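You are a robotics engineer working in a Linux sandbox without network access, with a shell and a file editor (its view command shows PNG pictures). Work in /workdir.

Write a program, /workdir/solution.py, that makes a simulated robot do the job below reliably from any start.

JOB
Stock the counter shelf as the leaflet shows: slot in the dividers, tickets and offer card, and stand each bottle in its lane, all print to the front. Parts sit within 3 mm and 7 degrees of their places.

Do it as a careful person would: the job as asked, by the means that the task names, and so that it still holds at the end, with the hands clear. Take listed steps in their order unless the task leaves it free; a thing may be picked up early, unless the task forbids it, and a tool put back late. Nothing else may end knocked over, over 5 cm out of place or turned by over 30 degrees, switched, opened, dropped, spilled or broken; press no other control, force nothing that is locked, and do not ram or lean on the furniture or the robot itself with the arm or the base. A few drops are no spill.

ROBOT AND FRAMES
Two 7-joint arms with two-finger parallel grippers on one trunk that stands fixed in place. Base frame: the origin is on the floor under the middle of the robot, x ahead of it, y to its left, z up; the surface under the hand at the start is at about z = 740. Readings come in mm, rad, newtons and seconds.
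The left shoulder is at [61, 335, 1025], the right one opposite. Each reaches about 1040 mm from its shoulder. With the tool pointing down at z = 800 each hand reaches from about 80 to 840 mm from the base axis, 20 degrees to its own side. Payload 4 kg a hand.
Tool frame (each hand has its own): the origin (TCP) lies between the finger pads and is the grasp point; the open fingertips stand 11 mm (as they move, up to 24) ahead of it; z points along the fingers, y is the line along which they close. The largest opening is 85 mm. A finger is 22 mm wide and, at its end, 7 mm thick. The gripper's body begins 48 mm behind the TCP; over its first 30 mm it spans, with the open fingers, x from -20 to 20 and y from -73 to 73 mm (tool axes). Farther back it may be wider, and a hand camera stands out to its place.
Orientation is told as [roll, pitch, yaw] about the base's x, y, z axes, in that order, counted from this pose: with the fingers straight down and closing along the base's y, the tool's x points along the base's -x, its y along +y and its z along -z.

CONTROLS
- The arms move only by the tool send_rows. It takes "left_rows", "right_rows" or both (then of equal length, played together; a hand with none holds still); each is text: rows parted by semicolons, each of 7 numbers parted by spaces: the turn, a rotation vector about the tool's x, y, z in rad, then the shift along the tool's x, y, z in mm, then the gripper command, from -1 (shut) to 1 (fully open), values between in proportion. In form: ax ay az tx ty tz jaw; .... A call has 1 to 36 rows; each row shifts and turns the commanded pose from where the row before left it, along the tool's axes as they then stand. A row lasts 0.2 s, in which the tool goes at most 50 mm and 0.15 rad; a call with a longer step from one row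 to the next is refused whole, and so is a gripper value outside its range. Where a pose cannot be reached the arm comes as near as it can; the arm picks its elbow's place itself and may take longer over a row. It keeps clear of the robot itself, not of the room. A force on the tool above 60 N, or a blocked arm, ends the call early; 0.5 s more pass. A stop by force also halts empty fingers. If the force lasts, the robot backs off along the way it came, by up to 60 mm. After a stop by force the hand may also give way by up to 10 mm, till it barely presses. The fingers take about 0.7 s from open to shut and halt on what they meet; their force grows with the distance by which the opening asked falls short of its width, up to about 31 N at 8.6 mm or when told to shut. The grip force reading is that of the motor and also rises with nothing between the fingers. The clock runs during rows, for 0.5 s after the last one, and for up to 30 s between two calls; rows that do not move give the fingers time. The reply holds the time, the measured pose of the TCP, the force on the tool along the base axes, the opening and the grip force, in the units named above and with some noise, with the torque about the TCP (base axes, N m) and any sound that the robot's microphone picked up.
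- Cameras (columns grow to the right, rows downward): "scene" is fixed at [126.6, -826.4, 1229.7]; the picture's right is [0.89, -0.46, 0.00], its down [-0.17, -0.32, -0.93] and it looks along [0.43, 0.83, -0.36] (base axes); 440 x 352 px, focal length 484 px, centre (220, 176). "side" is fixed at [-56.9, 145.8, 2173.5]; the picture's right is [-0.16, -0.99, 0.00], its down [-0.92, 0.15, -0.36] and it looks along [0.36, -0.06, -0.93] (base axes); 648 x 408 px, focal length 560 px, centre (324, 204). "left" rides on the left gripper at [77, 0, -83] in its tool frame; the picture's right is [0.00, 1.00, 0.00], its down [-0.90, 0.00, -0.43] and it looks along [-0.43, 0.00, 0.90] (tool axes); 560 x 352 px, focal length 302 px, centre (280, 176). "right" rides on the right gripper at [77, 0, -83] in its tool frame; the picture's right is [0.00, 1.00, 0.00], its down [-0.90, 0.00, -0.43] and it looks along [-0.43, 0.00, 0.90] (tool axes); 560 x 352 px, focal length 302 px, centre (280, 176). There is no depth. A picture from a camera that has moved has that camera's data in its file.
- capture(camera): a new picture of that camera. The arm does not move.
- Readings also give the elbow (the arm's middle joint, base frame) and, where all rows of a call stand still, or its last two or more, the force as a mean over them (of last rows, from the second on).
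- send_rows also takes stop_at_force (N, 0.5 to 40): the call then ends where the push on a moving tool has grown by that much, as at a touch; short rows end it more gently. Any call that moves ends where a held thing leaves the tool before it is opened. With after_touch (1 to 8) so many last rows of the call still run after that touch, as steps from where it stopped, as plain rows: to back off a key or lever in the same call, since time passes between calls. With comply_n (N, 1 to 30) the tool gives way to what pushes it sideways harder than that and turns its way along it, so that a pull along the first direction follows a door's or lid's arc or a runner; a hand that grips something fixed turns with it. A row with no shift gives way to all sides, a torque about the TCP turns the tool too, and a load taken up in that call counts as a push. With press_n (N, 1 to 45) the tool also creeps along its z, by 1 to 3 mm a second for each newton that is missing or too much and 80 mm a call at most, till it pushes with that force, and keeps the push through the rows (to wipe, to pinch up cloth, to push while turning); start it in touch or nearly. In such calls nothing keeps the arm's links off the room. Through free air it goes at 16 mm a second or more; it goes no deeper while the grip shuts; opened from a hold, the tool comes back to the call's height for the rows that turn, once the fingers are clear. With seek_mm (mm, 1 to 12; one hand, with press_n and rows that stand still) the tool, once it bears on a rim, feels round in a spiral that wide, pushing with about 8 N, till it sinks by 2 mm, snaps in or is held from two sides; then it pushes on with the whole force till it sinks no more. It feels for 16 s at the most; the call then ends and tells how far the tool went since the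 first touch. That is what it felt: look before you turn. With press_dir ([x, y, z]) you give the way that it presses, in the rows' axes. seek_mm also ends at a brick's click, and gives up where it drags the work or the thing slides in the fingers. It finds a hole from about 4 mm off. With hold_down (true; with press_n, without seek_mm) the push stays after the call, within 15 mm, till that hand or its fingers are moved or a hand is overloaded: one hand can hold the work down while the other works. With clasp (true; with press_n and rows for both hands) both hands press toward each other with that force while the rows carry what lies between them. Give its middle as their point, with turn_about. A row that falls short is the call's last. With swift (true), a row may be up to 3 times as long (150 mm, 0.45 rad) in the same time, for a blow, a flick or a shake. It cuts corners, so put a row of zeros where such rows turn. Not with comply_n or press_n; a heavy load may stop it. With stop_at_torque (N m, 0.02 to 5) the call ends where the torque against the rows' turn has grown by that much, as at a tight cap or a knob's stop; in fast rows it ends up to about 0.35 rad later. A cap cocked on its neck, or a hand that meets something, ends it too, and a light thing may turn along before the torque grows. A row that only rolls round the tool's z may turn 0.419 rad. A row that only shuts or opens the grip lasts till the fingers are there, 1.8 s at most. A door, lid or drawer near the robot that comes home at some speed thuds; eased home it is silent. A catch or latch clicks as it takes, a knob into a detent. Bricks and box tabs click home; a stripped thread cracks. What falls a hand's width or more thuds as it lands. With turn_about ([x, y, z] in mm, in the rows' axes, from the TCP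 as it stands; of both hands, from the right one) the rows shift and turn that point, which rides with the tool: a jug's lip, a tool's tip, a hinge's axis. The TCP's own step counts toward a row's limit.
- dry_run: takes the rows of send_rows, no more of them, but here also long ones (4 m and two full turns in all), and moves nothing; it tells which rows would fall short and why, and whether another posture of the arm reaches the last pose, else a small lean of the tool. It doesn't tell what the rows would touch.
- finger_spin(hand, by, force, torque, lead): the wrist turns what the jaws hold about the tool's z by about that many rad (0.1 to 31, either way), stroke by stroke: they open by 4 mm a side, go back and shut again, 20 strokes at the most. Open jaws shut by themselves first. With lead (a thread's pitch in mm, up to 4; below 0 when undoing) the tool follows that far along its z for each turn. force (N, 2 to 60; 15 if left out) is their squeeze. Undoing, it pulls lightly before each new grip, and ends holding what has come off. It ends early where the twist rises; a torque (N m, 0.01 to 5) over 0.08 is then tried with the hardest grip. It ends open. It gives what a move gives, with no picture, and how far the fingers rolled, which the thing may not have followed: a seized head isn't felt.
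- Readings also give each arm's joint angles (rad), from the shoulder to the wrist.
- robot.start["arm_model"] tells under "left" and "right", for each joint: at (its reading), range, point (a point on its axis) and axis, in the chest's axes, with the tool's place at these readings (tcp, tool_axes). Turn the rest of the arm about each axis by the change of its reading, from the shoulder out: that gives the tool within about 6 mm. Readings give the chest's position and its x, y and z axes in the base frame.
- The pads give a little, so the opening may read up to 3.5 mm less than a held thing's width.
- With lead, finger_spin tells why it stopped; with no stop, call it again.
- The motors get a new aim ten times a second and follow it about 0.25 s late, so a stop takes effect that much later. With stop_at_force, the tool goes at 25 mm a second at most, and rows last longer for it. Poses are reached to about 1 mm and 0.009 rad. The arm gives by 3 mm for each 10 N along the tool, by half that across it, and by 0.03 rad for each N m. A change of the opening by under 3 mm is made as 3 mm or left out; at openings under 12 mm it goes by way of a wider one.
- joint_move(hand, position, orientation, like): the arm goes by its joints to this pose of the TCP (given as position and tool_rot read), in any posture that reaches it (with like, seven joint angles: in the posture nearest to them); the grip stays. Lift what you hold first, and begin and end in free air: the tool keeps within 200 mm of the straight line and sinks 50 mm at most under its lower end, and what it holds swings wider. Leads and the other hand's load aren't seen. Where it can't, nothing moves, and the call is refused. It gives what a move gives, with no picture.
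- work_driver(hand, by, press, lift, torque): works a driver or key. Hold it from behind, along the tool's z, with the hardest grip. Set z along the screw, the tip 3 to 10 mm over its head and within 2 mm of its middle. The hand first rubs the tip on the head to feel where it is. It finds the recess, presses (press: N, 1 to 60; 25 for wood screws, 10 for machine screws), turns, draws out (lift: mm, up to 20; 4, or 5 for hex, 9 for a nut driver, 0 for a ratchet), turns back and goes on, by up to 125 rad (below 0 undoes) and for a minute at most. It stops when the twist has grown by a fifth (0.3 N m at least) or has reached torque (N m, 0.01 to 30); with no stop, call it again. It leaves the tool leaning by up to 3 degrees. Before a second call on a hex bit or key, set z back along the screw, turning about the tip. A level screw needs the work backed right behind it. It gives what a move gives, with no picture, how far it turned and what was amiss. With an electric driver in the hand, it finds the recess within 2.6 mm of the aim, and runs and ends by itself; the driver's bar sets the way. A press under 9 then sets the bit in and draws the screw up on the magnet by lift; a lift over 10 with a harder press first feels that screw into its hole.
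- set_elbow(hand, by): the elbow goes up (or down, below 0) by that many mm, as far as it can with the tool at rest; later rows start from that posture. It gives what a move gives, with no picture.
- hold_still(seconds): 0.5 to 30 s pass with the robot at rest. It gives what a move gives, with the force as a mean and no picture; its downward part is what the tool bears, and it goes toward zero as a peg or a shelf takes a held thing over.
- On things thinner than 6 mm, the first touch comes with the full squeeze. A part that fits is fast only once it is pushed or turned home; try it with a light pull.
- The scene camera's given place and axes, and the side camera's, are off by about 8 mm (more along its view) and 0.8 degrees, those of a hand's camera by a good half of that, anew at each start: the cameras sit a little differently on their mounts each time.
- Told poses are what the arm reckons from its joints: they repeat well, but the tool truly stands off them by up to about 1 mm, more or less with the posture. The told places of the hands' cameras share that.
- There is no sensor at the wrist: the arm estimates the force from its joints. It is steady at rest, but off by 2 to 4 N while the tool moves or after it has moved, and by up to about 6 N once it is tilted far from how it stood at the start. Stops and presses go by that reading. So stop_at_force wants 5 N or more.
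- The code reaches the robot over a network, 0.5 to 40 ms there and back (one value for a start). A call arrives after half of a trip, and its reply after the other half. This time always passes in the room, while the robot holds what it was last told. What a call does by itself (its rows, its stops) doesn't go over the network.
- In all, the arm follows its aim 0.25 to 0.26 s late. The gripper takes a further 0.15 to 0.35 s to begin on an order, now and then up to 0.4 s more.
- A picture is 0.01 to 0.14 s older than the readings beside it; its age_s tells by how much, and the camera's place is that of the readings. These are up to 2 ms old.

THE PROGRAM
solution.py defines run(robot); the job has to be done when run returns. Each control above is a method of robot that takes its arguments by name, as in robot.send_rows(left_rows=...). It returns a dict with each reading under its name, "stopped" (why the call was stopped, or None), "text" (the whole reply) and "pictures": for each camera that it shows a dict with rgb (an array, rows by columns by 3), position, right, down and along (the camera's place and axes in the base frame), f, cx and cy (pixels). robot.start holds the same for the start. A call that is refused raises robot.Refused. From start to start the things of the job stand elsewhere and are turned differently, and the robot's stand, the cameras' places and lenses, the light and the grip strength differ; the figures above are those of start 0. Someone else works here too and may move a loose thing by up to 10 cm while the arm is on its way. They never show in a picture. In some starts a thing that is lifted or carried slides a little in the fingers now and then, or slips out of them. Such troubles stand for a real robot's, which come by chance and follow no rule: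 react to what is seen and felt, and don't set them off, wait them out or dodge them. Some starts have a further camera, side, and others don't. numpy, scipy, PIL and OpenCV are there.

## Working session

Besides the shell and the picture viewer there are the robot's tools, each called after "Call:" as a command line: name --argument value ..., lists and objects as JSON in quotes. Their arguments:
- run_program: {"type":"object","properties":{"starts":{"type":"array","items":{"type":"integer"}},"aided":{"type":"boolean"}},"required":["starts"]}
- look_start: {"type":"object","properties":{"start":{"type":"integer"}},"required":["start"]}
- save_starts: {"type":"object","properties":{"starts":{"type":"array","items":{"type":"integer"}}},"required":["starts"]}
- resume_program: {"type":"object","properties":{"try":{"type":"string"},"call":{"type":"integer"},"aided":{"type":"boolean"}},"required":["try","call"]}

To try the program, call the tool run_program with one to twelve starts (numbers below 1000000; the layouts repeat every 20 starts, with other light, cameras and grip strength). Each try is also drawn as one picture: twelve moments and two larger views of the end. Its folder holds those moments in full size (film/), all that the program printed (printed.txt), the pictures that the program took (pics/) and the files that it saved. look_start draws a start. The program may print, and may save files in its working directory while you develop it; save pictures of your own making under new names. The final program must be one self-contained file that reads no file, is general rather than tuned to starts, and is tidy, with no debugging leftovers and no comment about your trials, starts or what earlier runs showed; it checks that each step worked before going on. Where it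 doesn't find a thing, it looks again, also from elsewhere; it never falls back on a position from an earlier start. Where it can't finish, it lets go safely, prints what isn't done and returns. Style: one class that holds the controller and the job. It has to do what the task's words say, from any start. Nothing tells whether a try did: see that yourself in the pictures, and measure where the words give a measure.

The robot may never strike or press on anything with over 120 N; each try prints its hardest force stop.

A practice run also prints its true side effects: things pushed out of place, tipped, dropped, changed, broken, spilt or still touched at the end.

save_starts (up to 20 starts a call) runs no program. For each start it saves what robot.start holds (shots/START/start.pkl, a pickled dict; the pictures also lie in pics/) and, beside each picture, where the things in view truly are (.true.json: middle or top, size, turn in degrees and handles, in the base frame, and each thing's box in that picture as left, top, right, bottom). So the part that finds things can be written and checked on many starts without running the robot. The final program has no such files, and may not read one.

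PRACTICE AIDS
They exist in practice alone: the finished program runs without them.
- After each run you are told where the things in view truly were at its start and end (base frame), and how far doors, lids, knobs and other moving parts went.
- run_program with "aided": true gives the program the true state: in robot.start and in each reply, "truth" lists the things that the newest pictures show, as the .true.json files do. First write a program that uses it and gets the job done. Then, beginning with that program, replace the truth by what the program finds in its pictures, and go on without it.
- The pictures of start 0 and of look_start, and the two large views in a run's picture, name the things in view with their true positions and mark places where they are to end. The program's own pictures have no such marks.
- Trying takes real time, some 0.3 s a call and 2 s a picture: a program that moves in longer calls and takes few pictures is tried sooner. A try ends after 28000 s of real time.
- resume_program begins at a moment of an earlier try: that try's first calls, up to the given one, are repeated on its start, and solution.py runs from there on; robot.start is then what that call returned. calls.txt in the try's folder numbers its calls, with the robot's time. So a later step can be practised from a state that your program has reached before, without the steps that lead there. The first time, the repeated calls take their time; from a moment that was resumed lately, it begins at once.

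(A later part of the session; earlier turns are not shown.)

```bash
cd /workdir && cat src/c_move.py
```

```text
    # ---------------------------------------------------------------- moving

    def other(self, hand):
        return self.hands[hand is self.hands[0]]

    def read(self, reply):
        for hand in self.hands:
            turn = Rotation.from_euler("xyz", reply[hand.name + "_tool_rot"]).as_rotvec()
            hand.pose = frame(reply[hand.name + "_position"], turn) @ DOWN
            hand.opening = float(np.clip(reply[hand.name + "_grip_width"], 0, 85))
            hand.elbow = reply[hand.name + "_elbow"] - hand.shoulder

    @staticmethod
    def rows(hand, poses):
        steps = inv(np.concatenate([[hand.pose], poses[:-1]])) @ poses
        return [" ".join(f"{value:.5f}" for value in (*turn_of(step), *step[:3, 3], hand.jaw)) for step in steps]

    def play(self, hand, poses, **guard):
        """Moves the tool through the poses, one a row. Returns why it was stopped, if it was."""
        rows = self.rows(hand, np.array(poses))
        for k in range(0, len(rows), 36):
            reply = self.robot.send_rows(**{hand.name + "_rows": ";".join(rows[k:k + 36])}, **guard)
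            self.read(reply)
            if hand.load and (hand.opening < hand.hold.least or "left the tool" in str(reply["stopped"])):
                self.lose(hand.load)
                hand.load = None
                raise RuntimeError(f"the {hand.name} hand has lost its part")
            if reply["stopped"]:
                return reply["stopped"]
        return None

    def move(self, hand, poses):
        stopped = self.play(hand, [*poses, poses[-1]])
        if stopped:
            raise RuntimeError(f"the {hand.name} hand was stopped: {stopped}")
        distance, angle = apart(hand.pose, poses[-1])
        if distance > 12 or angle > .06:
            raise RuntimeError(f"the {hand.name} hand fell short by {distance:.0f} mm")

    def shift(self, hand, goal, step=20):
        self.move(hand, between(hand.pose, goal, step))

    def line_up(self, hand, goal):
        """A short straight move, corrected by the measured pose."""
        for _ in range(3):
            distance, angle = apart(hand.pose, goal)
            if distance < .4 and angle < .004:
                return
            self.shift(hand, goal)

    def set_jaws(self, hand, opening):
        if hand.jaw != opening / 42.5 - 1:
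            hand.jaw = opening / 42.5 - 1
            self.play(hand, [hand.pose])

    def close(self, hand):
        """Shuts the fingers. Returns whether they halt on something of the width that is expected."""
        self.set_jaws(hand, hand.hold.shut)
        return hand.hold.least < hand.opening < hand.hold.most

    def raise_elbow(self, hand):
        """Brings an elbow that has swung aside back up, where the planning expects it."""
        line = unit(hand.pose[:3, 3] - WRIST * hand.pose[:3, 2] - hand.shoulder)
        out = hand.elbow - hand.elbow @ line * line
        sag = norm(out) * norm(line[:2]) - out[2]
        if sag > 45:
            with suppress(self.robot.Refused):
                self.read(self.robot.set_elbow(hand=hand.name, by=float(sag - 5)))

    def reachable(self, hand, poses):
        """Asks the robot whether the arm can follow the poses."""
        chosen = np.unique(np.linspace(0, len(poses) - 1, 30).round().astype(int))
        try:
            reply = self.robot.dry_run(**{hand.name + "_rows": ";".join(self.rows(hand, poses[chosen]))})
        except self.robot.Refused:
            return False
        return "would fall short" not in reply["text"]

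    # ---------------------------------------------------------------- planning

    @staticmethod
    def strain(hand, poses):
        """How near the arm, elbow up, is to a limit at each pose (1 is at it), and the angle of its last joint."""
        tool = poses[:, :3, 2]
        wrist = poses[:, :3, 3] - WRIST * tool - hand.shoulder
        reach, line = norm(wrist, axis=1), unit(wrist)
        hinge = unit(np.cross(UP, line))
        out = unit(np.cross(line, hinge) + .25 * hand.side * hinge)
        along = (reach ** 2 + UPPER_ARM ** 2 - FOREARM ** 2) / (2 * reach)
        fore = unit(wrist - along[:, None] * line - np.sqrt(np.maximum(UPPER_ARM ** 2 - along ** 2, 0))[:, None] * out)
        x, y, z = np.einsum("ni,nik->kn", fore, poses[:, :3, :3])
        bend, twist = np.arccos(np.clip(z, -1, 1)), np.arctan2(y, x)
        roll = np.arccos(np.clip((unit(np.cross(fore, tool)) * np.cross(out, line)).sum(1), -1, 1))
        return np.max([(reach - 560) / 172, (340 - reach) / 80, (abs(twist) - 1.6) / 1.4, (bend - 1.5) / .52, (.7 - bend) / .5,
                       (roll - 1.6) / 1.1, (180 - wrist[:, 0]) / 120, 0 * reach], axis=0), twist

    def relief(self, margin, floor, without=None):
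        """A height map, in cells of 2 mm, of what stands on the table, grown by the margin."""
        heights = np.full((1000, 600), self.table + floor, np.float32)
        solids = [apply(self.where(thing), part.points) for thing in self.standing() if thing is not without for part in thing.solids]
        for points in sorted(solids, key=lambda points: points[:, 2].max()):
            cells = (points[:, :2] / 2 + (0, 500)).round().astype(np.int32)
            cv2.fillConvexPoly(heights, cv2.convexHull(cells), max(points[:, 2].max(), self.table + floor))
        return cv2.dilate(heights, cv2.getStructuringElement(cv2.MORPH_ELLIPSE, (margin | 1, margin | 1))) + margin / 2

    def standing(self):
        return [thing for thing in self.found() if all(thing is not hand.load for hand in self.hands)]

    @staticmethod
    def above(heights, points):
        column, row = np.moveaxis(np.clip(points[..., :2] / 2 + (.5, 500.5), 0, (599, 999)).astype(int), -1, 0)
        return points[..., 2] > heights[row, column]

    def clear(self, heights, poses, points):
        return self.above(heights, apply(poses, points)).all()

    @staticmethod
    def body(opening, load=None, held=None):
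        """Points on the hand, and on the load that it holds at the pose held, in the tool's frame."""
        points = hand_skin(round(opening))
        return points if load is None else np.concatenate([points, apply(held, vertices(load))])

    def bulk(self, hand):
        return self.body(hand.opening, hand.load, hand.load and hand.load.pose)

    def ceiling(self):
        """A height that is over everything, wherever on the table it may stand."""
        return max([self.table + POST_TOP] + [self.where(card)[2, 3] + PINCH for card in self.standing() if card.kind == "card"]) + 12

    def aloft(self, poses, points):
        """The poses, raised till these points are at the ceiling or over it."""
        lack = self.ceiling() - apply(poses, points)[..., 2].min(-1)
        return frame(np.maximum(lack, 0)[..., None] * UP) @ poses

    def routes(self, hand, start, goal, points):
        """Yields ways up, across and down that suit the arm, short ones first; on some the tool turns, leaning or upright, at a stop between."""
        first, last = self.aloft(np.array([start, goal]), points)
        stops = self.rng.uniform((260, -520), (600, 520), (40, 2))
        stops = sorted(stops, key=lambda stop: norm(stop - first[:2, 3]) + norm(stop - last[:2, 3]))
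        ways = [[first, *(frame((*stop, pose[2, 3]), yaw_of(pose) * UP) @ DOWN if upright else frame((*(stop - pose[:2, 3]), 0)) @ pose
                          for pose in (first, last)), last] for stop, upright in product(stops, (False, True))]
        limit = max(1, self.strain(hand, np.array([start, first]))[0].max() + .05)
        for way, long_way in product([[first, last]] + ways, (False, True)):
            across = np.concatenate([between(*way[k:k + 2], 40, long_way and 2 * k + 2 == len(way)) for k in range(len(way) - 1)])
            poses = np.concatenate([between(start, first, 30), self.aloft(across, points), between(last, goal, 30)])
            strain, twist = self.strain(hand, poses)
            if strain.max() < limit and abs(np.diff(twist)).max() < 1:
                yield poses

    def passes(self, hand, poses):
        """Whether the hand keeps well away from the other one, if that holds a part out."""
        other = self.other(hand)
        if other.load is None:
            return True
        points = apply(inv(other.pose) @ poses, self.bulk(hand)[::4])
        return outside(hand_solids(round(other.opening)), points, 25) and outside(other.load.solids, apply(inv(other.load.pose), points), 25)

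    def travel(self, hand, goal, parking=False):
        """Takes the hand, with what it holds, to the goal. The other hand, if it is empty, makes room first."""
        if not (parking or self.other(hand).load):
            self.park(self.other(hand))
        hand.parked = False
        distance, angle = apart(hand.pose, goal)
        if distance < 10 and angle < .2:
            return self.shift(hand, goal)
        for afresh in (False,) if parking else (False, True):
            if afresh:
                self.park(hand)
            hand.parked = False
            for poses in islice(self.routes(hand, hand.pose, goal, self.bulk(hand)), 8):
                if self.passes(hand, poses) and self.reachable(hand, poses):
                    self.move(hand, poses)
                    return self.raise_elbow(hand)
        raise RuntimeError(f"the {hand.name} hand finds no way")

    def park(self, hand):
        """Takes the hand aside, and its arm into the posture that the planning counts on."""
        if hand.parked:
            return
        place, yaw = [330, 520 * hand.side, float(self.table + 320)], 100 * DEG * hand.side
        with suppress(RuntimeError):
            self.travel(hand, frame(place, yaw * UP) @ DOWN, parking=True)
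        self.shift(hand, raised(self.aloft(raised(hand.pose, -50), self.bulk(hand)), 50))
        try:
            self.read(self.robot.joint_move(hand=hand.name, position=place, orientation=[0, 0, yaw], like=POSTURE))
        except self.robot.Refused as refusal:
            raise RuntimeError(f"the {hand.name} hand cannot make room") from refusal
        hand.parked = True

    def meet(self, holder, poses, opening):
        """Holds the part out where the other hand can get to the first of these poses in its frame that is free.

        Brings that hand there, but for the last 140 mm along its fingers, and returns the pose.
        """
        part, guest = holder.load, self.other(holder)
        back = frame(-np.outer((0, 20, 45, 80, 140), UP))
        for pose in poses:
            ways = np.concatenate([part.pose @ pose @ back, inv(back) @ part.pose @ pose])
            if ways[0, 2, 2] < .3 and all(outside(hand_solids(round(width)), apply(ways, self.body(own)), 3)
                                          for width, own in product((holder.opening, holder.hold.gap), (opening, 0))):
                break
        else:
            raise RuntimeError(f"the {holder.name} hand covers the {part.name}")
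        points = np.concatenate([apply(inv(part.pose), self.bulk(holder)), apply(pose @ back[::4], self.body(opening)).reshape(-1, 3)])
        places = frame(self.rng.uniform((400, -60, 0), (560, 60, 0), (6000, 3)), Rotation.random(6000, self.rng).as_rotvec())
        places = raised(self.aloft(places, points[ConvexHull(points).vertices]), 15)
        tools = places @ inv(part.pose)
        costs = sum(3 * self.strain(hand, own)[0] ** 3 + own[:, :3, 2] @ (-.2, hand.side, .5)
                    for hand, own in ((holder, tools), (holder, tools @ back[-1]), (guest, places @ pose), (guest, places @ pose @ back[-1])))
        self.travel(holder, tools[np.argmin(costs - 6 * (part.kind == "bottle") * places[:, 2, 2])])
        self.set_jaws(guest, opening)
        self.travel(guest, self.where(part) @ pose @ back[-1])
        return pose

    def view_from(self, hand, point, distance, heading, lean=0.):
        """Takes a picture of the point from at least this far, with the tool turned and leaning forward much as asked."""
        leans = [(0, 0, 0)] + [(size * np.cos(a), size * np.sin(a), 0) for size in (.3, .6) for a in np.arange(8) * np.pi / 4]
        turns = frame(turn=np.outer(heading + np.arange(24) * 15 * DEG, UP))
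        poses = (turns[:, None] @ frame(turn=leans) @ DOWN).reshape(-1, 4, 4)
        poses[:, :3, 3] = point - poses[:, :3, :3] @ (CAMERA + distance * SIGHT)
        steepness = -poses[:, 2, :3] @ SIGHT
        poses = poses @ frame(np.outer((poses - self.aloft(poses, self.bulk(hand)))[:, 2, 3] / steepness, SIGHT))
        wanted, strain = turns[0] @ frame(turn=(0, -lean, 0)) @ DOWN, self.strain(hand, poses)[0]
        costs = (2 * strain ** 3 + 9 * (strain > .85) + 3 * np.maximum(.72 - steepness, 0)
                 + 1.5 * (1 - poses[:, :3, 1] @ wanted[:3, 1]) + 1.5 * norm(poses[:, :3, 2] - wanted[:3, 2], axis=1))
        if hand.load is not None:
            costs += 8 * np.maximum(.75 - (poses @ hand.load.pose)[:, 2, 2], 0)
        self.travel(hand, poses[costs.argmin()])
        return self.look(hand)

    def roomy(self, grips, part, places, margin=2, setbacks=(0,)):
        """Yields the grips, the cheapest first, for which there is room at the part's places, also this far back along the fingers."""
        low, high, back = self.relief(margin, 0, part), self.relief(8, 40, part), frame(-np.outer(setbacks, UP))
        for grip in sorted(grips, key=lambda grip: grip.cost):
            tools, points = np.array(places)[:, None] @ grip.pose @ back, self.body(grip.hold.gap)
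            if self.clear(low, tools, points[points[:, 2] >= -40]) and self.clear(high, tools, points[points[:, 2] < -40]):
                yield grip

    def choices(self, part, source, goal, hold):
        """Yields grips, the easiest first, with which a hand can take the part at source and hold it at goal."""
        lifts = [raised(end, KINDS[part.kind].drop + (40 if lying(end) else self.ceiling() - end[2, 3])) for end in (source, goal)]
        stations = np.array([source, goal, *lifts])[:, None] @ hold.poses
        ends, grips = stations[:2], []
        # The fingers close about level, and only a steep tool may reach in from behind, where the leaflet stands.
        fits = ((abs(ends[..., 2, 1]) < .13) & (ends[..., 2, 2] < .1) & ((ends[..., 2, 2] < -.8) | (ends[..., 0, 2] > -.2))).all(0)
        for hand in self.hands:
            strain = self.strain(hand, stations.reshape(-1, 4, 4))[0].reshape(4, -1).max(0)
            costs = hold.costs + strain ** 3 + .1 * hand.parked + self.rng.uniform(0, .3 * part.misses, len(strain))
            grips += [Record(hand=hand, hold=hold, pose=hold.poses[k], cost=costs[k]) for k in np.flatnonzero(fits & (strain < .92))]
        return self.roomy(grips, part, [source, goal])

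    def access(self, part, holds):
        """An easy grip with which a hand gets at a stray part along its fingers, or None."""
        grips = []
        for hold, hand in product(holds, self.hands):
            tools = part.pose @ hold.poses
            strain = np.maximum(*(self.strain(hand, raised(tools, by))[0] for by in (0, 220)))
            before = (tools @ frame(-WRIST * UP))[:, 0, 3] < self.shelf.pose[0, 3] + 60
            costs = hold.costs + strain ** 3 + tools[:, 2, 2] + self.rng.uniform(0, .15, len(tools))
            grips += [Record(hand=hand, hold=hold, pose=hold.poses[k], cost=costs[k])
                      for k in np.flatnonzero((strain < .9) & (tools[:, 2, 2] < np.where(before, -.5, -.8)))]
        return next(chain(*(self.roomy(grips, part, [part.pose], margin, (2 + margin / 2, 15, 30, 45)) for margin in (4, 2, 0))), None)

    def plan(self, part, source, goal):
        """A grip with which the part can be carried from source to goal, or None."""
        for grip in islice(self.choices(part, source, goal, usual_hold(part.kind, lying(source))), 8):
            points = self.body(grip.hold.gap, part, inv(grip.pose))
            if any(True for _ in self.routes(grip.hand, source @ grip.pose, goal @ grip.pose, points)):
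                return grip
        return None
```

```bash
cd /workdir && sed -n 1,330p src/d_job.py
```

```text
    # ---------------------------------------------------------------- knowing where things are

    def measure(self, thing, views, spread, scales=(3, 2, 1, 1), also=(), share=.38):
        """Fits the thing, with what it carries, to the views.

        Returns how many more edge points are met than are needed, or 0 for a poor fit, which leaves its pose as it was.
        """
        before = thing.pose
        met, tried, backing = self.fit(views, [thing] + self.carried(thing), [(thing, spread), *also], scales)
        share, least = (share, .15) if thing.kind in KINDS else (share * .8 ** self.false_alarms, .28 * .6 ** self.false_alarms)
        surplus = max(met.sum() - share * tried.sum() - 6, 0) * (backing > least)
        if not surplus:
            thing.pose = before
        return surplus

    def best_fit(self, thing, views, candidates, also=()):
        """Measures the thing from each candidate, a pose with its spread, and keeps the best fit if there is a good one."""
        blocks = [thing] + [block for block, _ in also]
        best, before = 25, [block.pose for block in blocks]
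        outcome = before
        for guess, spread in candidates:
            for block, pose in zip(blocks, before):
                block.pose = pose
            thing.pose = guess if thing.base is None else inv(self.where(thing.base)) @ guess
            surplus = self.measure(thing, views, spread + (1, 1, 1, 0, 0, 0), (4, 3, 2, 1, 1), also)
            if surplus > best:
                best, outcome = 1.08 * surplus, [block.pose for block in blocks]
        for block, pose in zip(blocks, outcome):
            block.pose = pose
        return outcome is not before

    def detect(self, thing, views, searches, also=()):
        """Looks for the thing by its colours, then by its edges. Each search is a stack of guessed poses and their spread."""
        hits = [(score, pose, spread) for guesses, spread in searches
                for pose, score in zip(*self.search(thing, views, guesses, spread)) if score > 0]
        candidates = [hit[1:] for hit in sorted(hits, key=lambda hit: -hit[0])[:5]]
        if thing.kind not in KINDS:  # colours tell little about where the shelf or the rack stands along its length
            candidates += [(pose @ frame((0, by, 0)), spread) for pose, spread in candidates[:1] for by in (-48, -32, -16, 16, 32, 48)]
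        return self.best_fit(thing, views, candidates, also)

    def scatter(self, posture, centre, size, turn=np.pi, count=50000):
        """A search for a thing that rests on the table in this posture."""
        places = np.c_[centre + self.rng.uniform(-1, 1, (count, 2)) * size, np.full(count, self.table)]
        return frame(places, np.outer(self.rng.uniform(-turn, turn, count), UP)) @ posture, resting(posture, 8, .12, 1.2)

    def pinpoint(self, part, views, centre):
        """Looks for a part that has fallen near this place and may lie in any way."""
        places, odds = (*centre, self.table) + self.rng.uniform((-200, -200, 0), (200, 200, 100), (400000, 3)), 1
        for view in views:
            pixels = self.pixels(view, apply(self.seen_from(view, np.eye(4)), places))
            odds = odds * (.01 + map_coordinates(self.explain(view, part.solids[0].colour), pixels.T[::-1], float, order=0))
        places = self.rng.choice(places, 100000, p=odds / odds.sum())
        guesses = frame(places, Rotation.random(len(places), self.rng).as_rotvec()) @ inv(middle_of(part.kind))
        return self.detect(part, views, [(guesses, ANYHOW)]) and self.orient(part, views, self.where(part))

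    def orient(self, part, views, guess, also=()):
        """Measures the part near the guessed pose, and settles which way round it is as far as its print shows."""
        return self.best_fit(part, views, [(pose, ANYHOW) for pose in guess @ flips(part.kind)], also)

    def locate(self, part):
        """Finds a stray part, ever farther from where it was lost, and then once more from close by."""
        for scope in range(10):
            centre, views = np.clip(self.lost_at + self.rng.uniform(-scope, scope, 2) * (25, 60), (330, -430), (700, 430)), []
            for _ in range(2):
                hand, part.pose = self.hands[int(centre[1] < 0)], None
                self.set_jaws(hand, 85)
                views += self.views_of(hand, centre, 330, (-10, 65, 140))
                for stand in (self.shelf, self.rack):
                    if norm(stand.pose[:2, 3] - centre) < 280:
                        self.follow(stand, hand, *views)
                if not self.pinpoint(part, views, centre):
                    break
                centre = self.lost_at = (part.pose @ middle_of(part.kind))[:2, 3]
            else:
                return
        raise TimeoutError(f"the {part.name} is nowhere to be seen")

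    def find_bottles(self, views, centre, size):
        """Looks for the missing bottles, standing or lying, and once more when their neighbours are known."""
        postures = frame((CAP + 4) * UP), frame(20.5 * UP, (0, np.pi / 2, 0))
        for _ in range(2):
            absent, progress = set(), False
            for bottle in self.things:
                if bottle.kind != "bottle" or bottle.pose is not None or bottle.colour in absent:
                    continue
                if self.detect(bottle, views, [self.scatter(posture, centre, size) for posture in postures]):
                    bottle.proof, progress = 0, True
                    self.read_label(bottle, views)
                else:
                    absent.add(bottle.colour)
            if not progress:
                return

    def read_label(self, bottle, views):
        """Adds up the proof that the label with the dark bands is where the model has it; else turns the model round."""
        for view, side in product(views, (-1, 1)):
            eye = inv(self.seen_from(view, self.where(bottle)))[:3, 3] + (0, 0, CAP - 80)
            facing = side * eye[0] / norm(eye) - .27
            if facing > 0:
                band, middle = (self.colours_at(view, bottle, [(side * (depth - y * y / 150), y, z - CAP)
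                                                               for y in range(-12, 13, 3) for z in heights]).sum(1)
                                for depth, heights in ((16.8, (84, 88, 92)), (16.3, (52, 58, 64, 70))))
                if min(len(band), len(middle)) > 16:
                    ratio = np.percentile(band, 30) / np.percentile(middle, 65)
                    bottle.proof += side * np.clip(ratio - .72, -.2, .2) * facing * 300 / norm(eye)
        if bottle.proof < 0:
            bottle.pose, bottle.proof = bottle.pose @ frame(turn=np.pi * UP), -bottle.proof
            return False
        return True

    def views_of(self, hand, point, distance=400, turns=(0, 100)):
        """Pictures of the place, from sides that vary from call to call."""
        heading = self.rng.uniform(10, 70)
        return [self.view_from(hand, (*point, self.table), distance, (heading + turn) * DEG * hand.side) for turn in turns]

    def recount(self, hand, point):
        """Finds the loose bottles about this place anew."""
        views = self.views_of(hand, point)
        for bottle in self.found():
            if (bottle.kind == "bottle" and bottle.base is None and norm(bottle.pose[:2, 3] - point) < 330
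                    and not self.measure(bottle, views, resting(bottle.pose, 3, .1))):
                bottle.pose, self.lost_at = None, point
        self.find_bottles(views, point, 300)

    def level(self, stand):
        stand.pose = frame((*stand.pose[:2, 3], self.table), yaw_of(stand.pose) * UP)

    def follow(self, stand, hand, *views):
        """Measures the shelf or the rack. Returns whether it was in the views; if not, it is found from elsewhere."""
        self.level(stand)
        last, posture = stand.pose[:2, 3], frame(turn=turn_of(stand.pose))
        if self.measure(stand, views, resting(posture, 3, .02, .1)) and norm(stand.pose[:2, 3] - last) < 4:
            return True
        for attempt in range(3):
            if self.detect(stand, self.views_of(hand, last), [self.scatter(posture, last, 120 + 60 * attempt, .6)]):
                self.false_alarms = self.false_alarms + 1 if norm(stand.pose[:2, 3] - last) < 2 else 0
                return False
        raise RuntimeError(f"the {stand.name} is nowhere to be seen")

    def follow_part(self, part, hand, view, turn=.1):
        """Measures a resting bottle, or what a flat part stands in. Returns whether it was in the view, much as expected."""
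        if part.base is not None and not self.follow(part.base, hand, view):
            return False
        if part.kind in PLATES:
            return True
        if any(self.measure(part, [view], resting(part.pose, 3, doubt, .03 if part.base else .7)) for doubt in sorted({turn, .1})):
            return self.read_label(part, [view])
        self.attach(part, None)
        self.recount(hand, part.pose[:2, 3])
        return False

    def stands_in(self, hand, part, seat):
        """Whether the flat part is seen to stand in the seat, from one side or another. If not, it counts as lost."""
        part.base, part.pose = seat.base, seat.pose
        for turn in (0, np.pi, .6):
            view = self.face(hand, part, turn)
            if self.follow(seat.base, hand, view) and self.measure(part, [view], np.array([.3, 1.5, .6, .002, .02, .002]), share=.24):
                return True
        self.lose(part)
        return False

    def follow_bottle_in_hand(self, hand, view):
        """Measures how the bottle sits in the fingers, in which it mostly just slides down."""
        turn = .002 if hand.hold is holds_of("bottle")[0] else .05
        if not self.measure(hand.load, [view], np.array([.1, .1, 4, .0004, .0004, turn])):
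            self.measure(hand.load, [view], np.array([2, 2, 4, .01, .01, .05]), (5, 4, 3, 2, 1, 1))

    def face(self, hand, part, turn=0., lean=.3):
        """A picture of a standing part from before or behind it, whichever suits the arm, or else turned by more."""
        pose = self.where(part)
        heading = ((yaw_of(pose) * hand.side + np.pi / 4) % np.pi - np.pi / 4 + turn) * hand.side
        return self.view_from(hand, pose[:3, 3] + PINCH * UP, 190, heading, lean)

    def survey(self, attempt):
        """Finds the shelf and the rack, calibrates the hand cameras on them, and finds the parts."""
        self.shelf.pose, self.rack.pose, views = None, None, []
        for hand in self.hands:
            hand.gain, hand.mount.pose, own = np.float32(1), np.eye(4), []
            for x, y, distance, heading, lean in ((480, 320, 440, 45, 0), (500, 300, 420, 150, 0), (470, 60, 400, 170, 0),
                                                  (470, 20, 400, 95, .3), (470, 0, 400, 15, 0)):
                x, y = (x, y) + self.rng.uniform(-40, 40, 2) * min(attempt, 2)
                own.append(self.view_from(hand, (x, y * hand.side, self.table), distance, heading * DEG * hand.side, lean))
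            self.balance(hand, own)
            views += own
        free = [(hand.mount, np.array([4, 4, 6, .009, .009, .009])) for hand in self.hands]
        for stand in (self.shelf, self.rack):
            if not self.detect(stand, views[2:5] + views[7::2], [self.scatter(np.eye(4), (520, 0), 300, count=80000)], free):
                raise RuntimeError(f"the {stand.name} is not to be seen")
            self.level(stand)
        free += [(stand, resting(stand.pose, 8, .1)) for stand in (self.shelf, self.rack)]
        free += [(view, np.array([.7, .7, .7, .001, .001, .001])) for view in views]
        met, tried, _ = self.fit(views, self.found(), free, (4, 3, 2, 1, 1))
        if (met < .4 * tried - 30).any():
            raise RuntimeError("the pictures of the shelf and the rack do not agree")
        self.table = self.shelf.pose[2, 3]
        self.read_rack(views)
        for hand, own in zip(self.hands, (views[:3], views[5:8])):
            self.find_bottles(own, (520, 340 * hand.side), (300, 280))
        for bottle in self.found():
            if bottle.kind == "bottle":
                self.read_label(bottle, views[3:5] + views[8:])
        for hand in self.hands[::-1] * 3:
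            if len(self.found()) < len(self.things):
                self.recount(hand, self.beside(hand))
        return True

    def beside(self, hand):
        """A place on this hand's side of the shelf, varying from call to call."""
        return self.shelf.pose[:2, 3] + self.rng.uniform((-100, 240), (20, 400)) * (1, hand.side)

    def balance(self, hand, views):
        """Sets the camera's colour gains so that the table top, the commonest light colour on it, looks as in TOP."""
        points = np.array(list(product(range(350, 720, 8), range(-500, 500, 8), [self.table])))
        colours = []
        for view in views:
            pixels = self.pixels(view, apply(self.seen_from(view, np.eye(4)), points))
            colours.append(view.rgb[tuple(pixels[(abs(pixels - view.centre) < view.centre - 1).all(1)].astype(int).T[::-1])])
        colours = np.concatenate(colours)
        top = np.median(colours[colours.sum(1) > np.median(colours.sum(1))], axis=0)
        for _ in range(4):
            top = np.median(colours[likeness(colours, top / .8) > .6], axis=0)
        hand.gain = np.float32(TOP / top)
        for view in views:
            view.rgb *= hand.gain

    def read_rack(self, views):
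        """Tells the tickets apart by the colour of their borders."""
        tickets = [thing for thing in self.things if thing.kind == "ticket"]
        rim = [(x, y, z) for y in range(-24, 25, 3) for x, z in ((0, PINCH), (-1.2, PINCH - 1.5), (1.2, PINCH - 3), (1.2, PINCH - 8))]
        colours = [np.concatenate([self.colours_at(view, ticket, rim) for view in views]) for ticket in tickets]
        scores = [[likeness(seen, np.array(PRODUCTS[name][0]) * .85).mean() for name in LANES] for seen in colours]
        for k, lane in zip(*linear_sum_assignment(np.log(np.array(scores) + .01), maximize=True)):
            tickets[k].colour, tickets[k].solids = LANES[lane], plate_solids("ticket", PRODUCTS[LANES[lane]][0])

    # ---------------------------------------------------------------- handling parts

    def pick(self, part, grip):
        """Lines up over the part until it is seen to stay put, and grips it."""
        hand = grip.hand
        hand.hold = grip.hold
        self.set_jaws(hand, hand.hold.gap)
        for _ in range(4):
            target = self.where(part) @ grip.pose
            self.travel(hand, raised(target, 56))
            # From above, the turn of a standing bottle shows less well than it is known.
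            if not self.follow_part(part, hand, self.look(hand), .1 if lying(self.where(part)) else .004):
                raise RuntimeError(f"the {part.name} is not as it was")
            if apart(target, self.where(part) @ grip.pose)[0] < 4:
                break
        target = self.where(part) @ grip.pose
        self.line_up(hand, raised(target, 28))
        for aside in (0, 5, -5, 9, -9) if lying(self.where(part)) else (0,):  # a finger may catch on the basket's rim
            goal = target @ frame((0, aside, 0))
            start = raised(goal, hand.pose[2, 3] - goal[2, 3] + abs(aside) / 3)
            if not self.play(hand, [start, *between(start, goal, 8)], stop_at_force=9):
                break
        else:
            part.misses += 1
            self.shift(hand, raised(hand.pose, 40))
            raise RuntimeError(f"the fingers met something at the {part.name}")
        self.line_up(hand, goal)
        part.origin = Record(base=part.base, pose=part.pose)
        for step in self.steps:
            step.done &= step.part is not part
        if not self.close(hand):
            self.lose(part)
            self.retrieve(hand, part, [part.origin])
            raise RuntimeError(f"the fingers missed the {part.name}")
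        hand.load, part.base, part.pose = part, hand, inv(grip.pose)

    def let_go(self, hand, base=None):
        if hand.load is not None:
            self.attach(hand.load, base)
            hand.load = None
        self.set_jaws(hand, hand.hold.gap)
        self.shift(hand, self.aloft(hand.pose, self.bulk(hand)))

    def lower(self, hand, goal, height):
        """Lines the tool up this high over the goal and lowers it till it bears. Returns how far over the goal that is."""
        if not self.play(hand, between(hand.pose, raised(goal, height), 7), stop_at_force=8):
            self.line_up(hand, raised(goal, height))
            self.play(hand, [raised(goal, by) for by in (*range(height - 4, 4, -4), *np.arange(4, -7, -1.5))], stop_at_force=6)
        return hand.pose[2, 3] - goal[2, 3]

    @staticmethod
    def bias(seat):
        """How far to aim off the seat, to make up for where parts have come to stand in it before."""
        errors = getattr(seat, "errors", [])
        return -sum(errors, 0 * UP) / (len(errors) + .6)

    def put(self, hand, seat):
        """Carries the held part over the seat, measures from high and low, lowers the part till it bears, and lets go."""
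        part, kind = hand.load, KINDS[hand.load.kind]
        asides = [(0, 0, 0), (0, 1.6, 0), (0, -1.6, 0), (1.2, 0, 0), (-1.2, 0, 0), (0, 3.2, 0), (0, -3.2, 0)]

        def over(height, across=0):
            return raised(self.where(seat) @ frame(self.bias(seat) + asides[0] + (across, 0, 0)) @ inv(part.pose), height)

        def as_expected(distance):
            before, view = over(0), self.look(hand)
            if part.kind == "bottle":
                self.follow_bottle_in_hand(hand, view)
            seen = seat.base is None or self.follow(seat.base, hand, view)
            return seen and np.less(apart(before, over(0)), (distance, distance / 50)).all()

        for _ in range(len(asides) + 1):
            if not any(grip.hand is hand and norm(turn_of(part.pose @ grip.pose)) < 17 * DEG
                       for grip in self.choices(part, self.where(seat), self.where(seat), hand.hold)):
                raise RuntimeError(f"the grip on the {part.name} does not suit its place")
            self.travel(hand, self.aloft(over(kind.hover), self.bulk(hand)))
            if not as_expected(8):
                continue
            if hand.pose[2, 3] > over(kind.hover + 20)[2, 3]:
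                self.line_up(hand, over(hand.pose[2, 3] - over(0)[2, 3]))
                if self.play(hand, between(hand.pose, over(kind.hover), 7), stop_at_force=8) or not as_expected(7):
                    continue
            early = self.lower(hand, over(0), kind.depth + 12)
            if early < kind.slack:
                self.let_go(hand, seat.base)
                part.pose = seat.pose
                return
            if kind.depth < 20:
                # In so shallow a slot a part that has slid down in the fingers bears like one that missed: the rim tells.
                self.shift(hand, raised(hand.pose, kind.depth + 6))
                slid = self.lower(hand, over(kind.depth, across=4), 15)
                if slid > 2:
                    part.pose = part.pose @ frame(-slid * UP)
                if early - slid < kind.slack:
                    continue
            asides.append(asides.pop(0))
```

```bash
cd /workdir && sed -n 331,700p src/d_job.py; cat src/z_dev.py
```

```text
        raise RuntimeError(f"the {part.name} does not go into its place")

    def deliver(self, hand, seat):
        """Puts the held part in the seat, and looks for it if it slips out on the way. A step's seat is then inspected."""
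        part = hand.load
        try:
            self.put(hand, seat)
        except RuntimeError as setback:
            if part.pose is not None:
                raise
            print("Setback:", setback)
            self.retrieve(hand, part, [part.origin or seat, seat])
        self.false_alarms = 0
        if any(seat is step for step in self.steps):
            seat.part, seat.hand = part, hand
            seat.done = self.inspect(seat)

    def retrieve(self, hand, part, seats):
        """Looks whether a lost flat part stands in one of the seats, or a lost bottle is on the table."""
        point = self.lost_at
        self.let_go(hand)
        if part.kind == "bottle":
            return self.recount(hand, point)
        for seat in seats:
            if norm(self.where(seat)[:2, 3] - point) < 60 and self.stands_in(hand, part, seat):
                break
        self.lost_at = point

    # ---------------------------------------------------------------- regaining stray parts

    def touch(self, part, grip):
        """Lines the tool up behind the grip on a stray part, and feels its way there."""
        hand = grip.hand
        hand.hold = grip.hold
        self.set_jaws(hand, hand.hold.gap)
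        self.travel(hand, part.pose @ grip.pose @ frame(-45 * UP))
        self.measure(part, [self.look(hand)], np.array([.4, .4, .4, .001, .001, .001]), (2, 1))
        target = part.pose @ grip.pose
        self.line_up(hand, target @ frame(-32 * UP))
        stopped = self.play(hand, target @ frame(np.outer(np.r_[-29:-5:4, -5:3:.7], UP)), stop_at_force=6)
        if apart(hand.pose, target)[0] > 9:
            self.back_off(hand, 45)
            raise RuntimeError(f"the fingers met something at the {part.name}")
        if stopped:  # a finger that has landed on the part's rim slips off it when the tool is wiggled
            self.play(hand, hand.pose @ frame([(0, 2.5 * np.sin(phase), 2.5) for phase in np.linspace(0, 2 * np.pi, 25)]))

    def back_off(self, hand, distance):
        self.shift(hand, hand.pose @ frame(-distance * UP), 12)

    def take_up(self, part, grip):
        hand = grip.hand
        self.touch(part, grip)
        if self.close(hand):
            self.attach(part, hand)
            hand.load = part
        else:
            self.set_jaws(hand, hand.hold.gap)
        self.back_off(hand, 45)

    def nudge(self, part):
        """Sets a finger beside a part that leaves no room for a grip, pushes it and swings its corner into the open."""
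        points, heights, pushes = apply(part.pose, skin(part.solids, 5)), self.relief(0, 0, part) - 3, []
        corners = np.c_[cv2.boxPoints(cv2.minAreaRect(np.float32(points[:, :2]))), np.full(4, points[:, 2].min() + .5)]
        points = points[self.above(self.relief(4, 0, part) - 5, points)]

        def room(way):
            return next((by for by in range(0, 70, 2) if not self.above(heights, points + by * way).all()), 70)

        def spare(way):
            return max(room(way) - room(-way), 0) / 2

        for k, step, overlap in product(range(4), (1, 3), (12, 22, 35)):
            inward, along = unit(corners[k - step] - corners[k]), unit(corners[k + step - 4] - corners[k])
            pushes.append((frame(corners[k] + (overlap - 11) * along, np.arctan2(-inward[0], inward[1]) * UP) @ DOWN,
                           2 * self.rng.random() - spare(inward) * overlap / 150 - spare(-along) / overlap))
        tools, costs = map(np.array, zip(*pushes))
        grip = self.access(part, [make_hold(gap, gap, inv(part.pose) @ tools @ frame((0, -gap / 2 - 10, 0), roll * UP), costs)
                                  for gap, roll in product((0, 18, 32), (0, np.pi))])
        if grip is None:
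            raise RuntimeError(f"no finger gets at the {part.name}")
        hand = grip.hand
        self.touch(part, grip)
        outward, inward, _ = (hand.pose[:3, :3] * np.sign(apply(inv(hand.pose), corners).mean(0)) * (-1, 1, 0)).T
        push = np.linspace(2, 3.5 + min(max(spare(inward), 10), room(inward)), 15)
        swing = np.linspace(0, min(spare(outward), 20), 10)
        for shifts in (np.outer(push, inward), np.outer(swing, outward) + np.outer(.3 + swing ** 2 / 170, inward), [-3 * inward]):
            self.play(hand, frame(shifts) @ hand.pose, stop_at_force=7)
        self.back_off(hand, 45)

    def make_room(self, part):
        """Takes a flat part that hems the stray part in back to the rack, or on to its place if it is due; else nudges the part."""
        points = apply(part.pose, skin(part.solids, 5))
        for reach, other in product((12, 34), self.standing()):
            if other.kind in PLATES and other.base and not outside(other.solids, apply(inv(self.where(other)), points), reach):
                due = [step for step in self.steps if self.suits(other, step) and not step.done and step.kind == part.kind]
                for seat in [other.home] if other.base is self.shelf and other.kind == "divider" else due * (other.base is self.rack):
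                    grip = self.plan(other, self.where(other), self.where(seat))
                    if grip:
                        self.pick(other, grip)
                        return self.deliver(grip.hand, seat)
        return self.nudge(part)

    def examine(self, holder):
        """Measures, with both cameras, how the part sits in the fingers. Returns whether it is sure which way round."""
        part, guest = holder.load, self.other(holder)
        turns = frame(turn=Rotation.random(3000, self.rng).as_rotvec())
        sights = turns[:, :3, :3] @ SIGHT
        costs = 3 * abs(abs(sights[:, 0]) - .92) - .4 * sights[:, 0] + .3 * sights @ part.pose[2, :3]
        self.meet(holder, middle_of(part.kind) @ turns[costs.argsort()] @ frame(140 * UP - CAMERA - 250 * SIGHT), 85)
        views, held = [self.look(guest), self.look(holder)], part.pose
        if not any(self.orient(part, views, holder.pose @ frame(turn=(0, swing * DEG, 0)) @ held, [(views[0], ANYHOW * (.4, .4, .4, .02, .02, .02))])
                   for swing in (0, 20, -20, 40, -40, 60, -60, 80, -80)):
            raise RuntimeError(f"the {part.name} is not seen in the {holder.name} hand")
        if part.kind == "bottle":
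            part.proof = 0
            self.read_label(part, views)
            return part.proof > .04
        if holder.opening < 6:  # held by its faces, it lies flat between the pads
            normal = part.pose[:3, 0]
            part.pose = frame(turn=np.cross(normal, (0, np.sign(normal[1]), 0))) @ part.pose
            part.pose[1, 3] = 0
        if part.kind == "divider":
            part.pose = min(part.pose @ flips(part.kind), key=lambda pose: pose[2, 2])
        return part.kind == "divider" or inv(self.seen_from(views[0], self.where(part)))[0, 3] < 0

    def fitting(self, hand, part, goal, poses, costs):
        """Yields those of the tool poses, the easiest first, with which the hand can put the part in place and see it."""
        keep = (poses[:, 2, 2] < -.5) & (poses[:, 2, 0] > -.35)
        hold = Record(gap=holds_of(part.kind)[0].gap, poses=poses[keep], costs=costs[keep] + poses[keep, 2, 0] ** 2)
        return (grip.pose for grip in self.choices(part, goal, goal, hold) if grip.hand is hand)

    def hand_over(self, giver, goal):
        """The other hand takes the part: so that it can put it in place, or else so that its top stays free."""
        part, taker = giver.load, self.other(giver)
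        first, *others = holds_of(part.kind)
        hold = others[0] if part.kind == "bottle" and giver.hold is first else first
        passing = hold.poses[np.argsort(hold.costs + 2 * abs(hold.poses[:, 2, 2]))]
        pose = self.meet(giver, chain(self.fitting(taker, part, goal, hold.poses, hold.costs), passing), hold.gap + 5)
        try:
            if self.play(taker, between(taker.pose, self.where(part) @ pose, 7), stop_at_force=8):
                raise RuntimeError(f"the {taker.name} hand met something at the {part.name}")
            self.line_up(taker, self.where(part) @ pose)
            taker.hold = hold
            if not self.close(taker):
                self.set_jaws(taker, hold.gap + 5)
                raise RuntimeError(f"the {taker.name} hand missed the {part.name}")
            giver.load, taker.load, part.base, part.pose = None, part, taker, inv(pose)
            self.set_jaws(giver, giver.hold.gap)
        finally:
            self.back_off(giver if taker.load else taker, 120)

    def regain(self, part, step, attempt):
        """One move toward holding a stray part as it is put in place. Returns whether it is so held."""
        for hand in self.hands:
            if hand.load is not None and hand.load is not part:
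                self.withdraw(hand)
        if all(hand.load is None for hand in self.hands):
            part.base = None
            self.locate(part)
            grip = self.access(part, holds_of(part.kind))
            if grip is None or attempt % 4 == 3:
                self.make_room(part)
                return False
            self.take_up(part, grip)
        for _ in range(4):
            hand, goal = part.base, self.where(step)
            if hand is None:
                raise RuntimeError(f"the fingers missed the {part.name}")
            sure = self.examine(hand)
            if hand.hold.gap != holds_of(part.kind)[0].gap or not list(self.fitting(hand, part, goal, inv(part.pose)[None], np.zeros(1))):
                self.hand_over(hand, goal)
            elif sure:
                return True
        return False

    # ---------------------------------------------------------------- the job

    def stopovers(self, part, goal):
        """Yields free seats where the bottle can be stood on its way to the goal: its own spot, or one on the shelf."""
        source, heights = self.where(part), self.relief(2, 0, part)
        corners = apply(source, vertices(part))
        seats = [Record(base=None, pose=frame((*corners[:, :2].mean(0), corners[:, 2].min() + CAP), k * 20 * DEG * UP)) for k in range(18)]
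        if not lying(source):
            seats += [Record(base=self.shelf, pose=frame((x, lane * PITCH, FLOOR + CAP))) for x, lane in product((ROW, -ROW), range(-2, 3))]
        for seat in seats:
            if self.clear(heights, raised(self.where(seat), 60 if seat.base else 3), vertices(part)):
                onward = self.plan(part, self.where(seat), goal)
                grip = onward and self.plan(part, source, self.where(seat))
                if grip:
                    yield Record(part=part, seat=seat, grip=grip, cost=grip.cost + onward.cost / 2)

    def next_move(self, step, parts):
        """One of the parts, where to put it and by which grip, or None. A lying bottle is stood up first."""
        goal = self.where(step)
        for part in sorted(parts, key=lambda part: (part.misses // 2, lying(self.where(part)), apart(self.where(part), goal)[0])):
            grip = not lying(self.where(part)) and self.plan(part, self.where(part), goal)
            if grip:
                return Record(part=part, seat=step, grip=grip)
            moves = list(self.stopovers(part, goal)) if part.kind == "bottle" else []
            if moves:
                return min(moves, key=lambda move: move.cost)
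        return None

    def stray(self, part):
        return part.pose is None or any(hand.load is part for hand in self.hands) or part.kind in PLATES and part.base is None

    def offset(self, step):
        """The middle of the step's part as it was last seen, counted from where it belongs."""
        return inv(self.where(step) @ middle_of(step.kind)) @ self.where(step.part) @ middle_of(step.kind)

    def seated(self, step, latitude):
        return np.less(apart(self.offset(step), np.eye(4)), np.multiply((1.8, 3.3 * DEG), 1 + latitude)).all()

    def inspect(self, step):
        """Whether the step's part is seen in its place from close by."""
        part = step.part
        for _ in range(4):
            if part.pose is None or apart(self.where(part), self.where(step))[0] > 20:
                break
            if part.kind in PLATES:
                return self.stands_in(step.hand, part, step)
            self.attach(part, self.shelf)
            if self.follow_part(part, step.hand, self.face(step.hand, part, lean=-.3)):
                step.errors.append(self.offset(step)[:3, 3].clip(-3, 3) * (1, 1, 0) - self.bias(step))
                return self.seated(step, .08 * min(len(step.errors), 4))
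        return False

    def suits(self, part, step):
        return (part.kind, part.colour) == (step.kind, step.colour) and not any(other.done and other.part is part for other in self.steps)

    def advance(self, step, attempt):
        """Moves one part toward the step's place, or looks for what is lacking to do so. Returns whether the step is done."""
        parts = [part for part in self.things if self.suits(part, step)]
        strays = sorted(filter(self.stray, parts), key=lambda part: part.base is None)
        move = None if strays else self.next_move(step, parts)
        if move is None:
            part = (strays or parts)[0]
            if self.regain(part, step, attempt):
                self.deliver(part.base, step)
        elif step.kind == "bottle" and move.part.proof < .04 and attempt < 4:
            self.follow_part(move.part, move.grip.hand, self.face(move.grip.hand, move.part, attempt * np.pi))
        else:
            self.pick(move.part, move.grip)
            self.deliver(move.grip.hand, move.seat)
        return step.done

    @staticmethod
    def persist(action, *arguments):
        """Repeats the action, which is told the number of its attempt, till it reports success."""
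        for attempt in range(16):
            try:
                if action(*arguments, attempt):
                    return
            except RuntimeError as setback:
                print("Setback:", setback)
        raise TimeoutError("there were too many setbacks")

    def review(self, attempt):
        """Looks over the bottles on the shelf; the steps of those that have been disturbed count as not done."""
        steps = [step for step in self.steps if step.kind == "bottle"]
        hand = steps[-1 - attempt].hand
        views = self.views_of(hand, self.shelf.pose[:2, 3])
        if not self.follow(self.shelf, hand, *views):
            return False
        for step in steps:
            if not (self.measure(step.part, views, resting(step.pose, 2, .05, .03)) and self.seated(step, .3)):
                step.done = self.inspect(step)
        return True

    def leaflet(self):
        """The steps in their order. The lying bottles lead each row, as standing ones would be in the hand's way."""
        def step(kind, colour, x, y, floor=FLOOR, turn=0.):
            pose = frame((x, y, floor + KINDS[kind].drop), turn * UP)
            return Record(kind=kind, colour=colour, base=self.shelf, pose=pose, part=None, hand=None, done=False, errors=[])

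        return ([step("divider", None, 0, (1.5 - k) * PITCH, turn=np.pi / 2) for k in range(4)]
                + [step("ticket", LANES[k], RAIL, (2 - k) * PITCH) for k in range(5)]
                + [step("bottle", LANES[k], x, (2 - k) * PITCH) for x in (ROW, -ROW) for k in (4, 3, 0, 1, 2)]
                + [step("card", None, POST, 0, 161)])

    def withdraw(self, hand):
        """Takes the hand clear; what it still holds is lowered till it bears and let go."""
        if hand.load is not None:
            self.play(hand, between(hand.pose, raised(hand.pose, self.table - hand.pose[2, 3]), 7), stop_at_force=6)
            self.let_go(hand)
        self.park(hand)

    def complete(self, steps):
        """Does the steps in their order, and again those that have been undone meanwhile."""
        while due := [step for step in steps if not step.done]:
            self.persist(self.advance, due[0])

    def work(self):
        try:
            self.persist(self.survey)
            self.complete(self.steps[:-1])
            self.persist(self.review)
            self.complete(self.steps)
        except TimeoutError as reason:
            undone = [f"{step.colour or ''} {step.kind}".strip() for step in self.steps if not step.done]
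            print(f"Stopped, as {reason}. Not done: {', '.join(undone)}.")
        for hand in sorted(self.hands, key=lambda hand: hand.load is not None):
            with suppress(RuntimeError):
                self.withdraw(hand)


def run(robot):
    Stocker(robot).work()


# ======== development only
import pickle, time, traceback, os
np.set_printoptions(precision=1,suppress=True,linewidth=200)
LOG=open('log.txt','w',buffering=1); T0=time.time(); ST=Record(t=0,truth=[],n=0,calls=0,reply=None,depth=0,last=None)
def log(*a): LOG.write('%4.0f c%d '%(ST.t,ST.calls)+' '.join(str(x) for x in a)+'\n')
def desc(p): return '%s y%.1f t%.1f'%(np.round(p[:3,3],1),np.degrees(np.arctan2(-p[0,1],p[1,1])),np.degrees(np.arccos(np.clip(p[2,2],-1,1))))
MID={'shelf':87,'bottle':75-CAP,'divider':-18,'ticket':-10,'card':-29}
def terr(s,t):
    if t.kind not in MID or t.pose is None: return ''
    p=s.where(t); c=apply(p,np.array([[0,0,MID[t.kind]]]))[0]
    T=[x for x in ST.truth if t.kind in x['name'].split()[-1]]
    if not T: return ''
    x=min(T,key=lambda x:norm(c-x['centre']))
    if norm(c-x['centre'])>40: return 'T?'
    return 'Terr %s %.0f tt%s'%(c-x['centre'],(np.degrees(np.arctan2(-p[0,1],p[1,1]))-x['yaw']-90+180)%360-180,x['tilt'])
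def overlay(e,v,things,z=2):
    im=cv2.resize(np.uint8(v.rgb.clip(0,255))[:,:,::-1],None,fx=z,fy=z,interpolation=cv2.INTER_CUBIC)
    for t in things:
        P,N,s,w=e.match(v,t,1)
        for u,ok in zip((e.pixels(v,P)+.5)*z-.5,(w>0)&(abs(s)<1)): cv2.circle(im,tuple(int(round(a)) for a in u),1,(0,255,0) if ok else (255,0,255),-1)
    return im
class Wrap:
    def __init__(s,r): s.r=r; s.start=r.start; s.Refused=r.Refused
    def __getattr__(s,name):
        def f(**k):
            r=getattr(s.r,name)(**k); ST.calls+=1
            if r.get('truth'): ST.truth=r['truth']
            if 't' in r: ST.t=r['t']; ST.reply=r
            if name=='dry_run':
                if 'short' in r['text']: log('DRY',r['text'][:260].replace('\n',' | '))
            elif r.get('stopped'): log('  stopped:',r['stopped'][:75],[r[h+'_grip_width'] for h in SIDES],[r[h+'_position'] for h in SIDES if h+'_rows' in k])
            snd=[x for x in r['text'].split('\n') if 'sound' in x or 'heard' in x]
            if snd: log('  SOUND',snd)
            return r
        return f
class Dev(Stocker):
    def look(s,hand):
        v=super().look(hand); ST.n+=1; v.n=ST.n; ST.last=v
        q=ST.reply[hand.name+'_joint angles']; st,tw=s.strain(hand,hand.pose[None])
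        log(' look#%d'%v.n,hand.name,desc(hand.pose@DOWN),'w',hand.opening,'q567',np.round(q[4:],1),'model %.1f s%.2f'%(tw[0],st[0]))
        os.makedirs('v',exist_ok=True)
        pickle.dump(dict(rgb=np.uint8((v.rgb/hand.gain).round().clip(0,255)),gain=hand.gain,pose=v.pose,mount=hand.mount.pose,f=v.f,centre=v.centre,hand=hand.name,tool=hand.pose,opening=hand.opening,truth=ST.truth,table=s.table,
            things=[(t.name,t.kind,t.colour,t.pose,t.base and t.base.name) for t in s.things]),open('v/%03d.pkl'%v.n,'wb'))
        return v
    def fit(s,views,things,free,scales=(3,2,1,1)):
        b=free[0][0].pose; r=super().fit(views,things,free,scales); t=free[0][0]; d=inv(b)@t.pose
        if len(free)>4: log('  calib',np.round(100*r[0]/(r[1]+1)),[(h.mount.pose[:3,3],turn_of(h.mount.pose)*1e3) for h in s.hands],desc(s.shelf.pose),terr(s,s.shelf),desc(s.rack.pose))
        elif r[0].sum()>.35*r[1].sum() or len(scales)<5: log('  fit',t.name,'%d/%d b%.2f'%(r[0].sum(),r[1].sum(),r[2]),'d',d[:3,3],np.degrees(turn_of(d)),desc(s.where(t)) if len(views)>1 or t.base is None and norm(d[:3,3])>3 else '',terr(s,t))
        return r
    def search(s,t,*a):
        r=super().search(t,*a); log('  search',t.name,np.round(r[1][:3]*100),desc(r[0][0])) if r[1][0]>0 else 0; return r
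    def pick(s,part,grip):
        hand=grip.hand; log('PICK',part.name,part.colour,hand.name,'%.2f'%part.proof,desc(s.where(part)),'grip',desc(grip.pose@DOWN)); super().pick(part,grip); log('  held w',hand.opening,terr(s,part))
    def let_go(s,hand,base=None):
        p=hand.load
        if p: log('  release',desc(inv(s.where(base))@s.where(p) if base else s.where(p)),'F',ST.reply[hand.name+'_ft_force'],terr(s,p))
        super().let_go(hand,base)
    def follow_bottle_in_hand(s,hand,view):
        super().follow_bottle_in_hand(hand,view); p=hand.load
        log('  LOAD',hand.name,'w',hand.opening,'in tool',desc(DOWN@p.pose),'world tilt %.0f'%np.degrees(np.arccos(s.where(p)[2,2])),terr(s,p))
    def lower(s,hand,goal,height):
        r=super().lower(hand,goal,height); log('  LOWER %.1f'%r,terr(s,hand.load)); return r
    def inspect(s,step):
        r=super().inspect(step); part=step.part; d=inv(s.where(step))@s.where(part) if part.pose is not None else np.eye(4); log('INSPECT',part.name,r,d[:3,3],np.degrees(turn_of(d)),terr(s,part),'real %.0f cpu %.0f'%(time.time()-T0,time.process_time())) if norm(d[:3,3])<50 else 0; return r
    def locate(s,p):
        super().locate(p); log('LOCATE',p.name,p.colour,desc(p.pose@middle_of(p.kind)),'slope %.0f'%np.degrees(np.arccos(abs(p.pose[2,0]))),terr(s,p),'#%d'%ST.n)
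    def touch(s,p,g):
        super().touch(p,g); log('TOUCH',g.hand.name,'gap',g.hold.gap,'tilt %.0f'%np.degrees(np.arccos(-g.hand.pose[2,2])),'at',(inv(p.pose@g.pose)@g.hand.pose)[:3,3],'F',ST.reply[g.hand.name+'_ft_force'],terr(s,p))
    def take_up(s,p,g):
        super().take_up(p,g); log('TAKEN',ST.w,g.hand.opening,g.hand.load is p)
    def close(s,h):
        r=super().close(h); ST.w=(h.opening,ST.reply[h.name+'_gripper_force']); return r
    def examine(s,h):
        p=h.load; b=p.pose; r=super().examine(h); d=inv(b@middle_of(p.kind))@p.pose@middle_of(p.kind); log('EXAMINE',h.name,h.opening,r,d[:3,3],np.degrees(turn_of(d)),terr(s,p),'#%d'%ST.n); return r
    def hand_over(s,h,goal):
        p=h.load; super().hand_over(h,goal); log('HANDED',p.base.name,p.base.opening,desc(inv(p.pose)@DOWN))
    def read_label(s,b,v):
        r=super().read_label(b,v)
        if not r: log('  label flipped',b.name,'%.2f'%b.proof,terr(s,b))
        return r
def final(s):
    T={}
    for cam in ('scene','side'):
        with suppress(Exception): T.update({(x['name'],tuple(x['centre'])):x for x in s.robot.capture(camera=cam).get('truth') or []})
    sh=[x for x in T.values() if x['name']=='counter shelf']
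    if not sh or s.shelf.pose is None: return
    P=frame((*sh[0]['centre'][:2],740),yaw_of(s.shelf.pose)*UP); o=[]
    for st in Stocker.leaflet(s):
        c=apply(P@st.pose,np.array([[0,0,MID[st.kind]]]))[0]; x=min(T.values(),key=lambda x:norm(c-x['centre'])); d=P[:3,:3].T@(x['centre']-c)
        a=(x['yaw']-sh[0]['yaw']+180)%360-180
        o.append(st.kind[0]+('?' if norm(d)>20 else '(%.1f,%.1f|%d)'%(*d[:2],a) if st.kind=='bottle' else '%.1f'%norm(d)))
    log('FINAL',*o)
_print=print
def print(*a): log('PRINT',*a); _print(*a)
def run(robot):
    try: s=Dev(Wrap(robot)); s.work(); final(s)
    except Exception: log(traceback.format_exc()); _print(traceback.format_exc()[-500:])
    log('END real %.0f'%(time.time()-T0))
```

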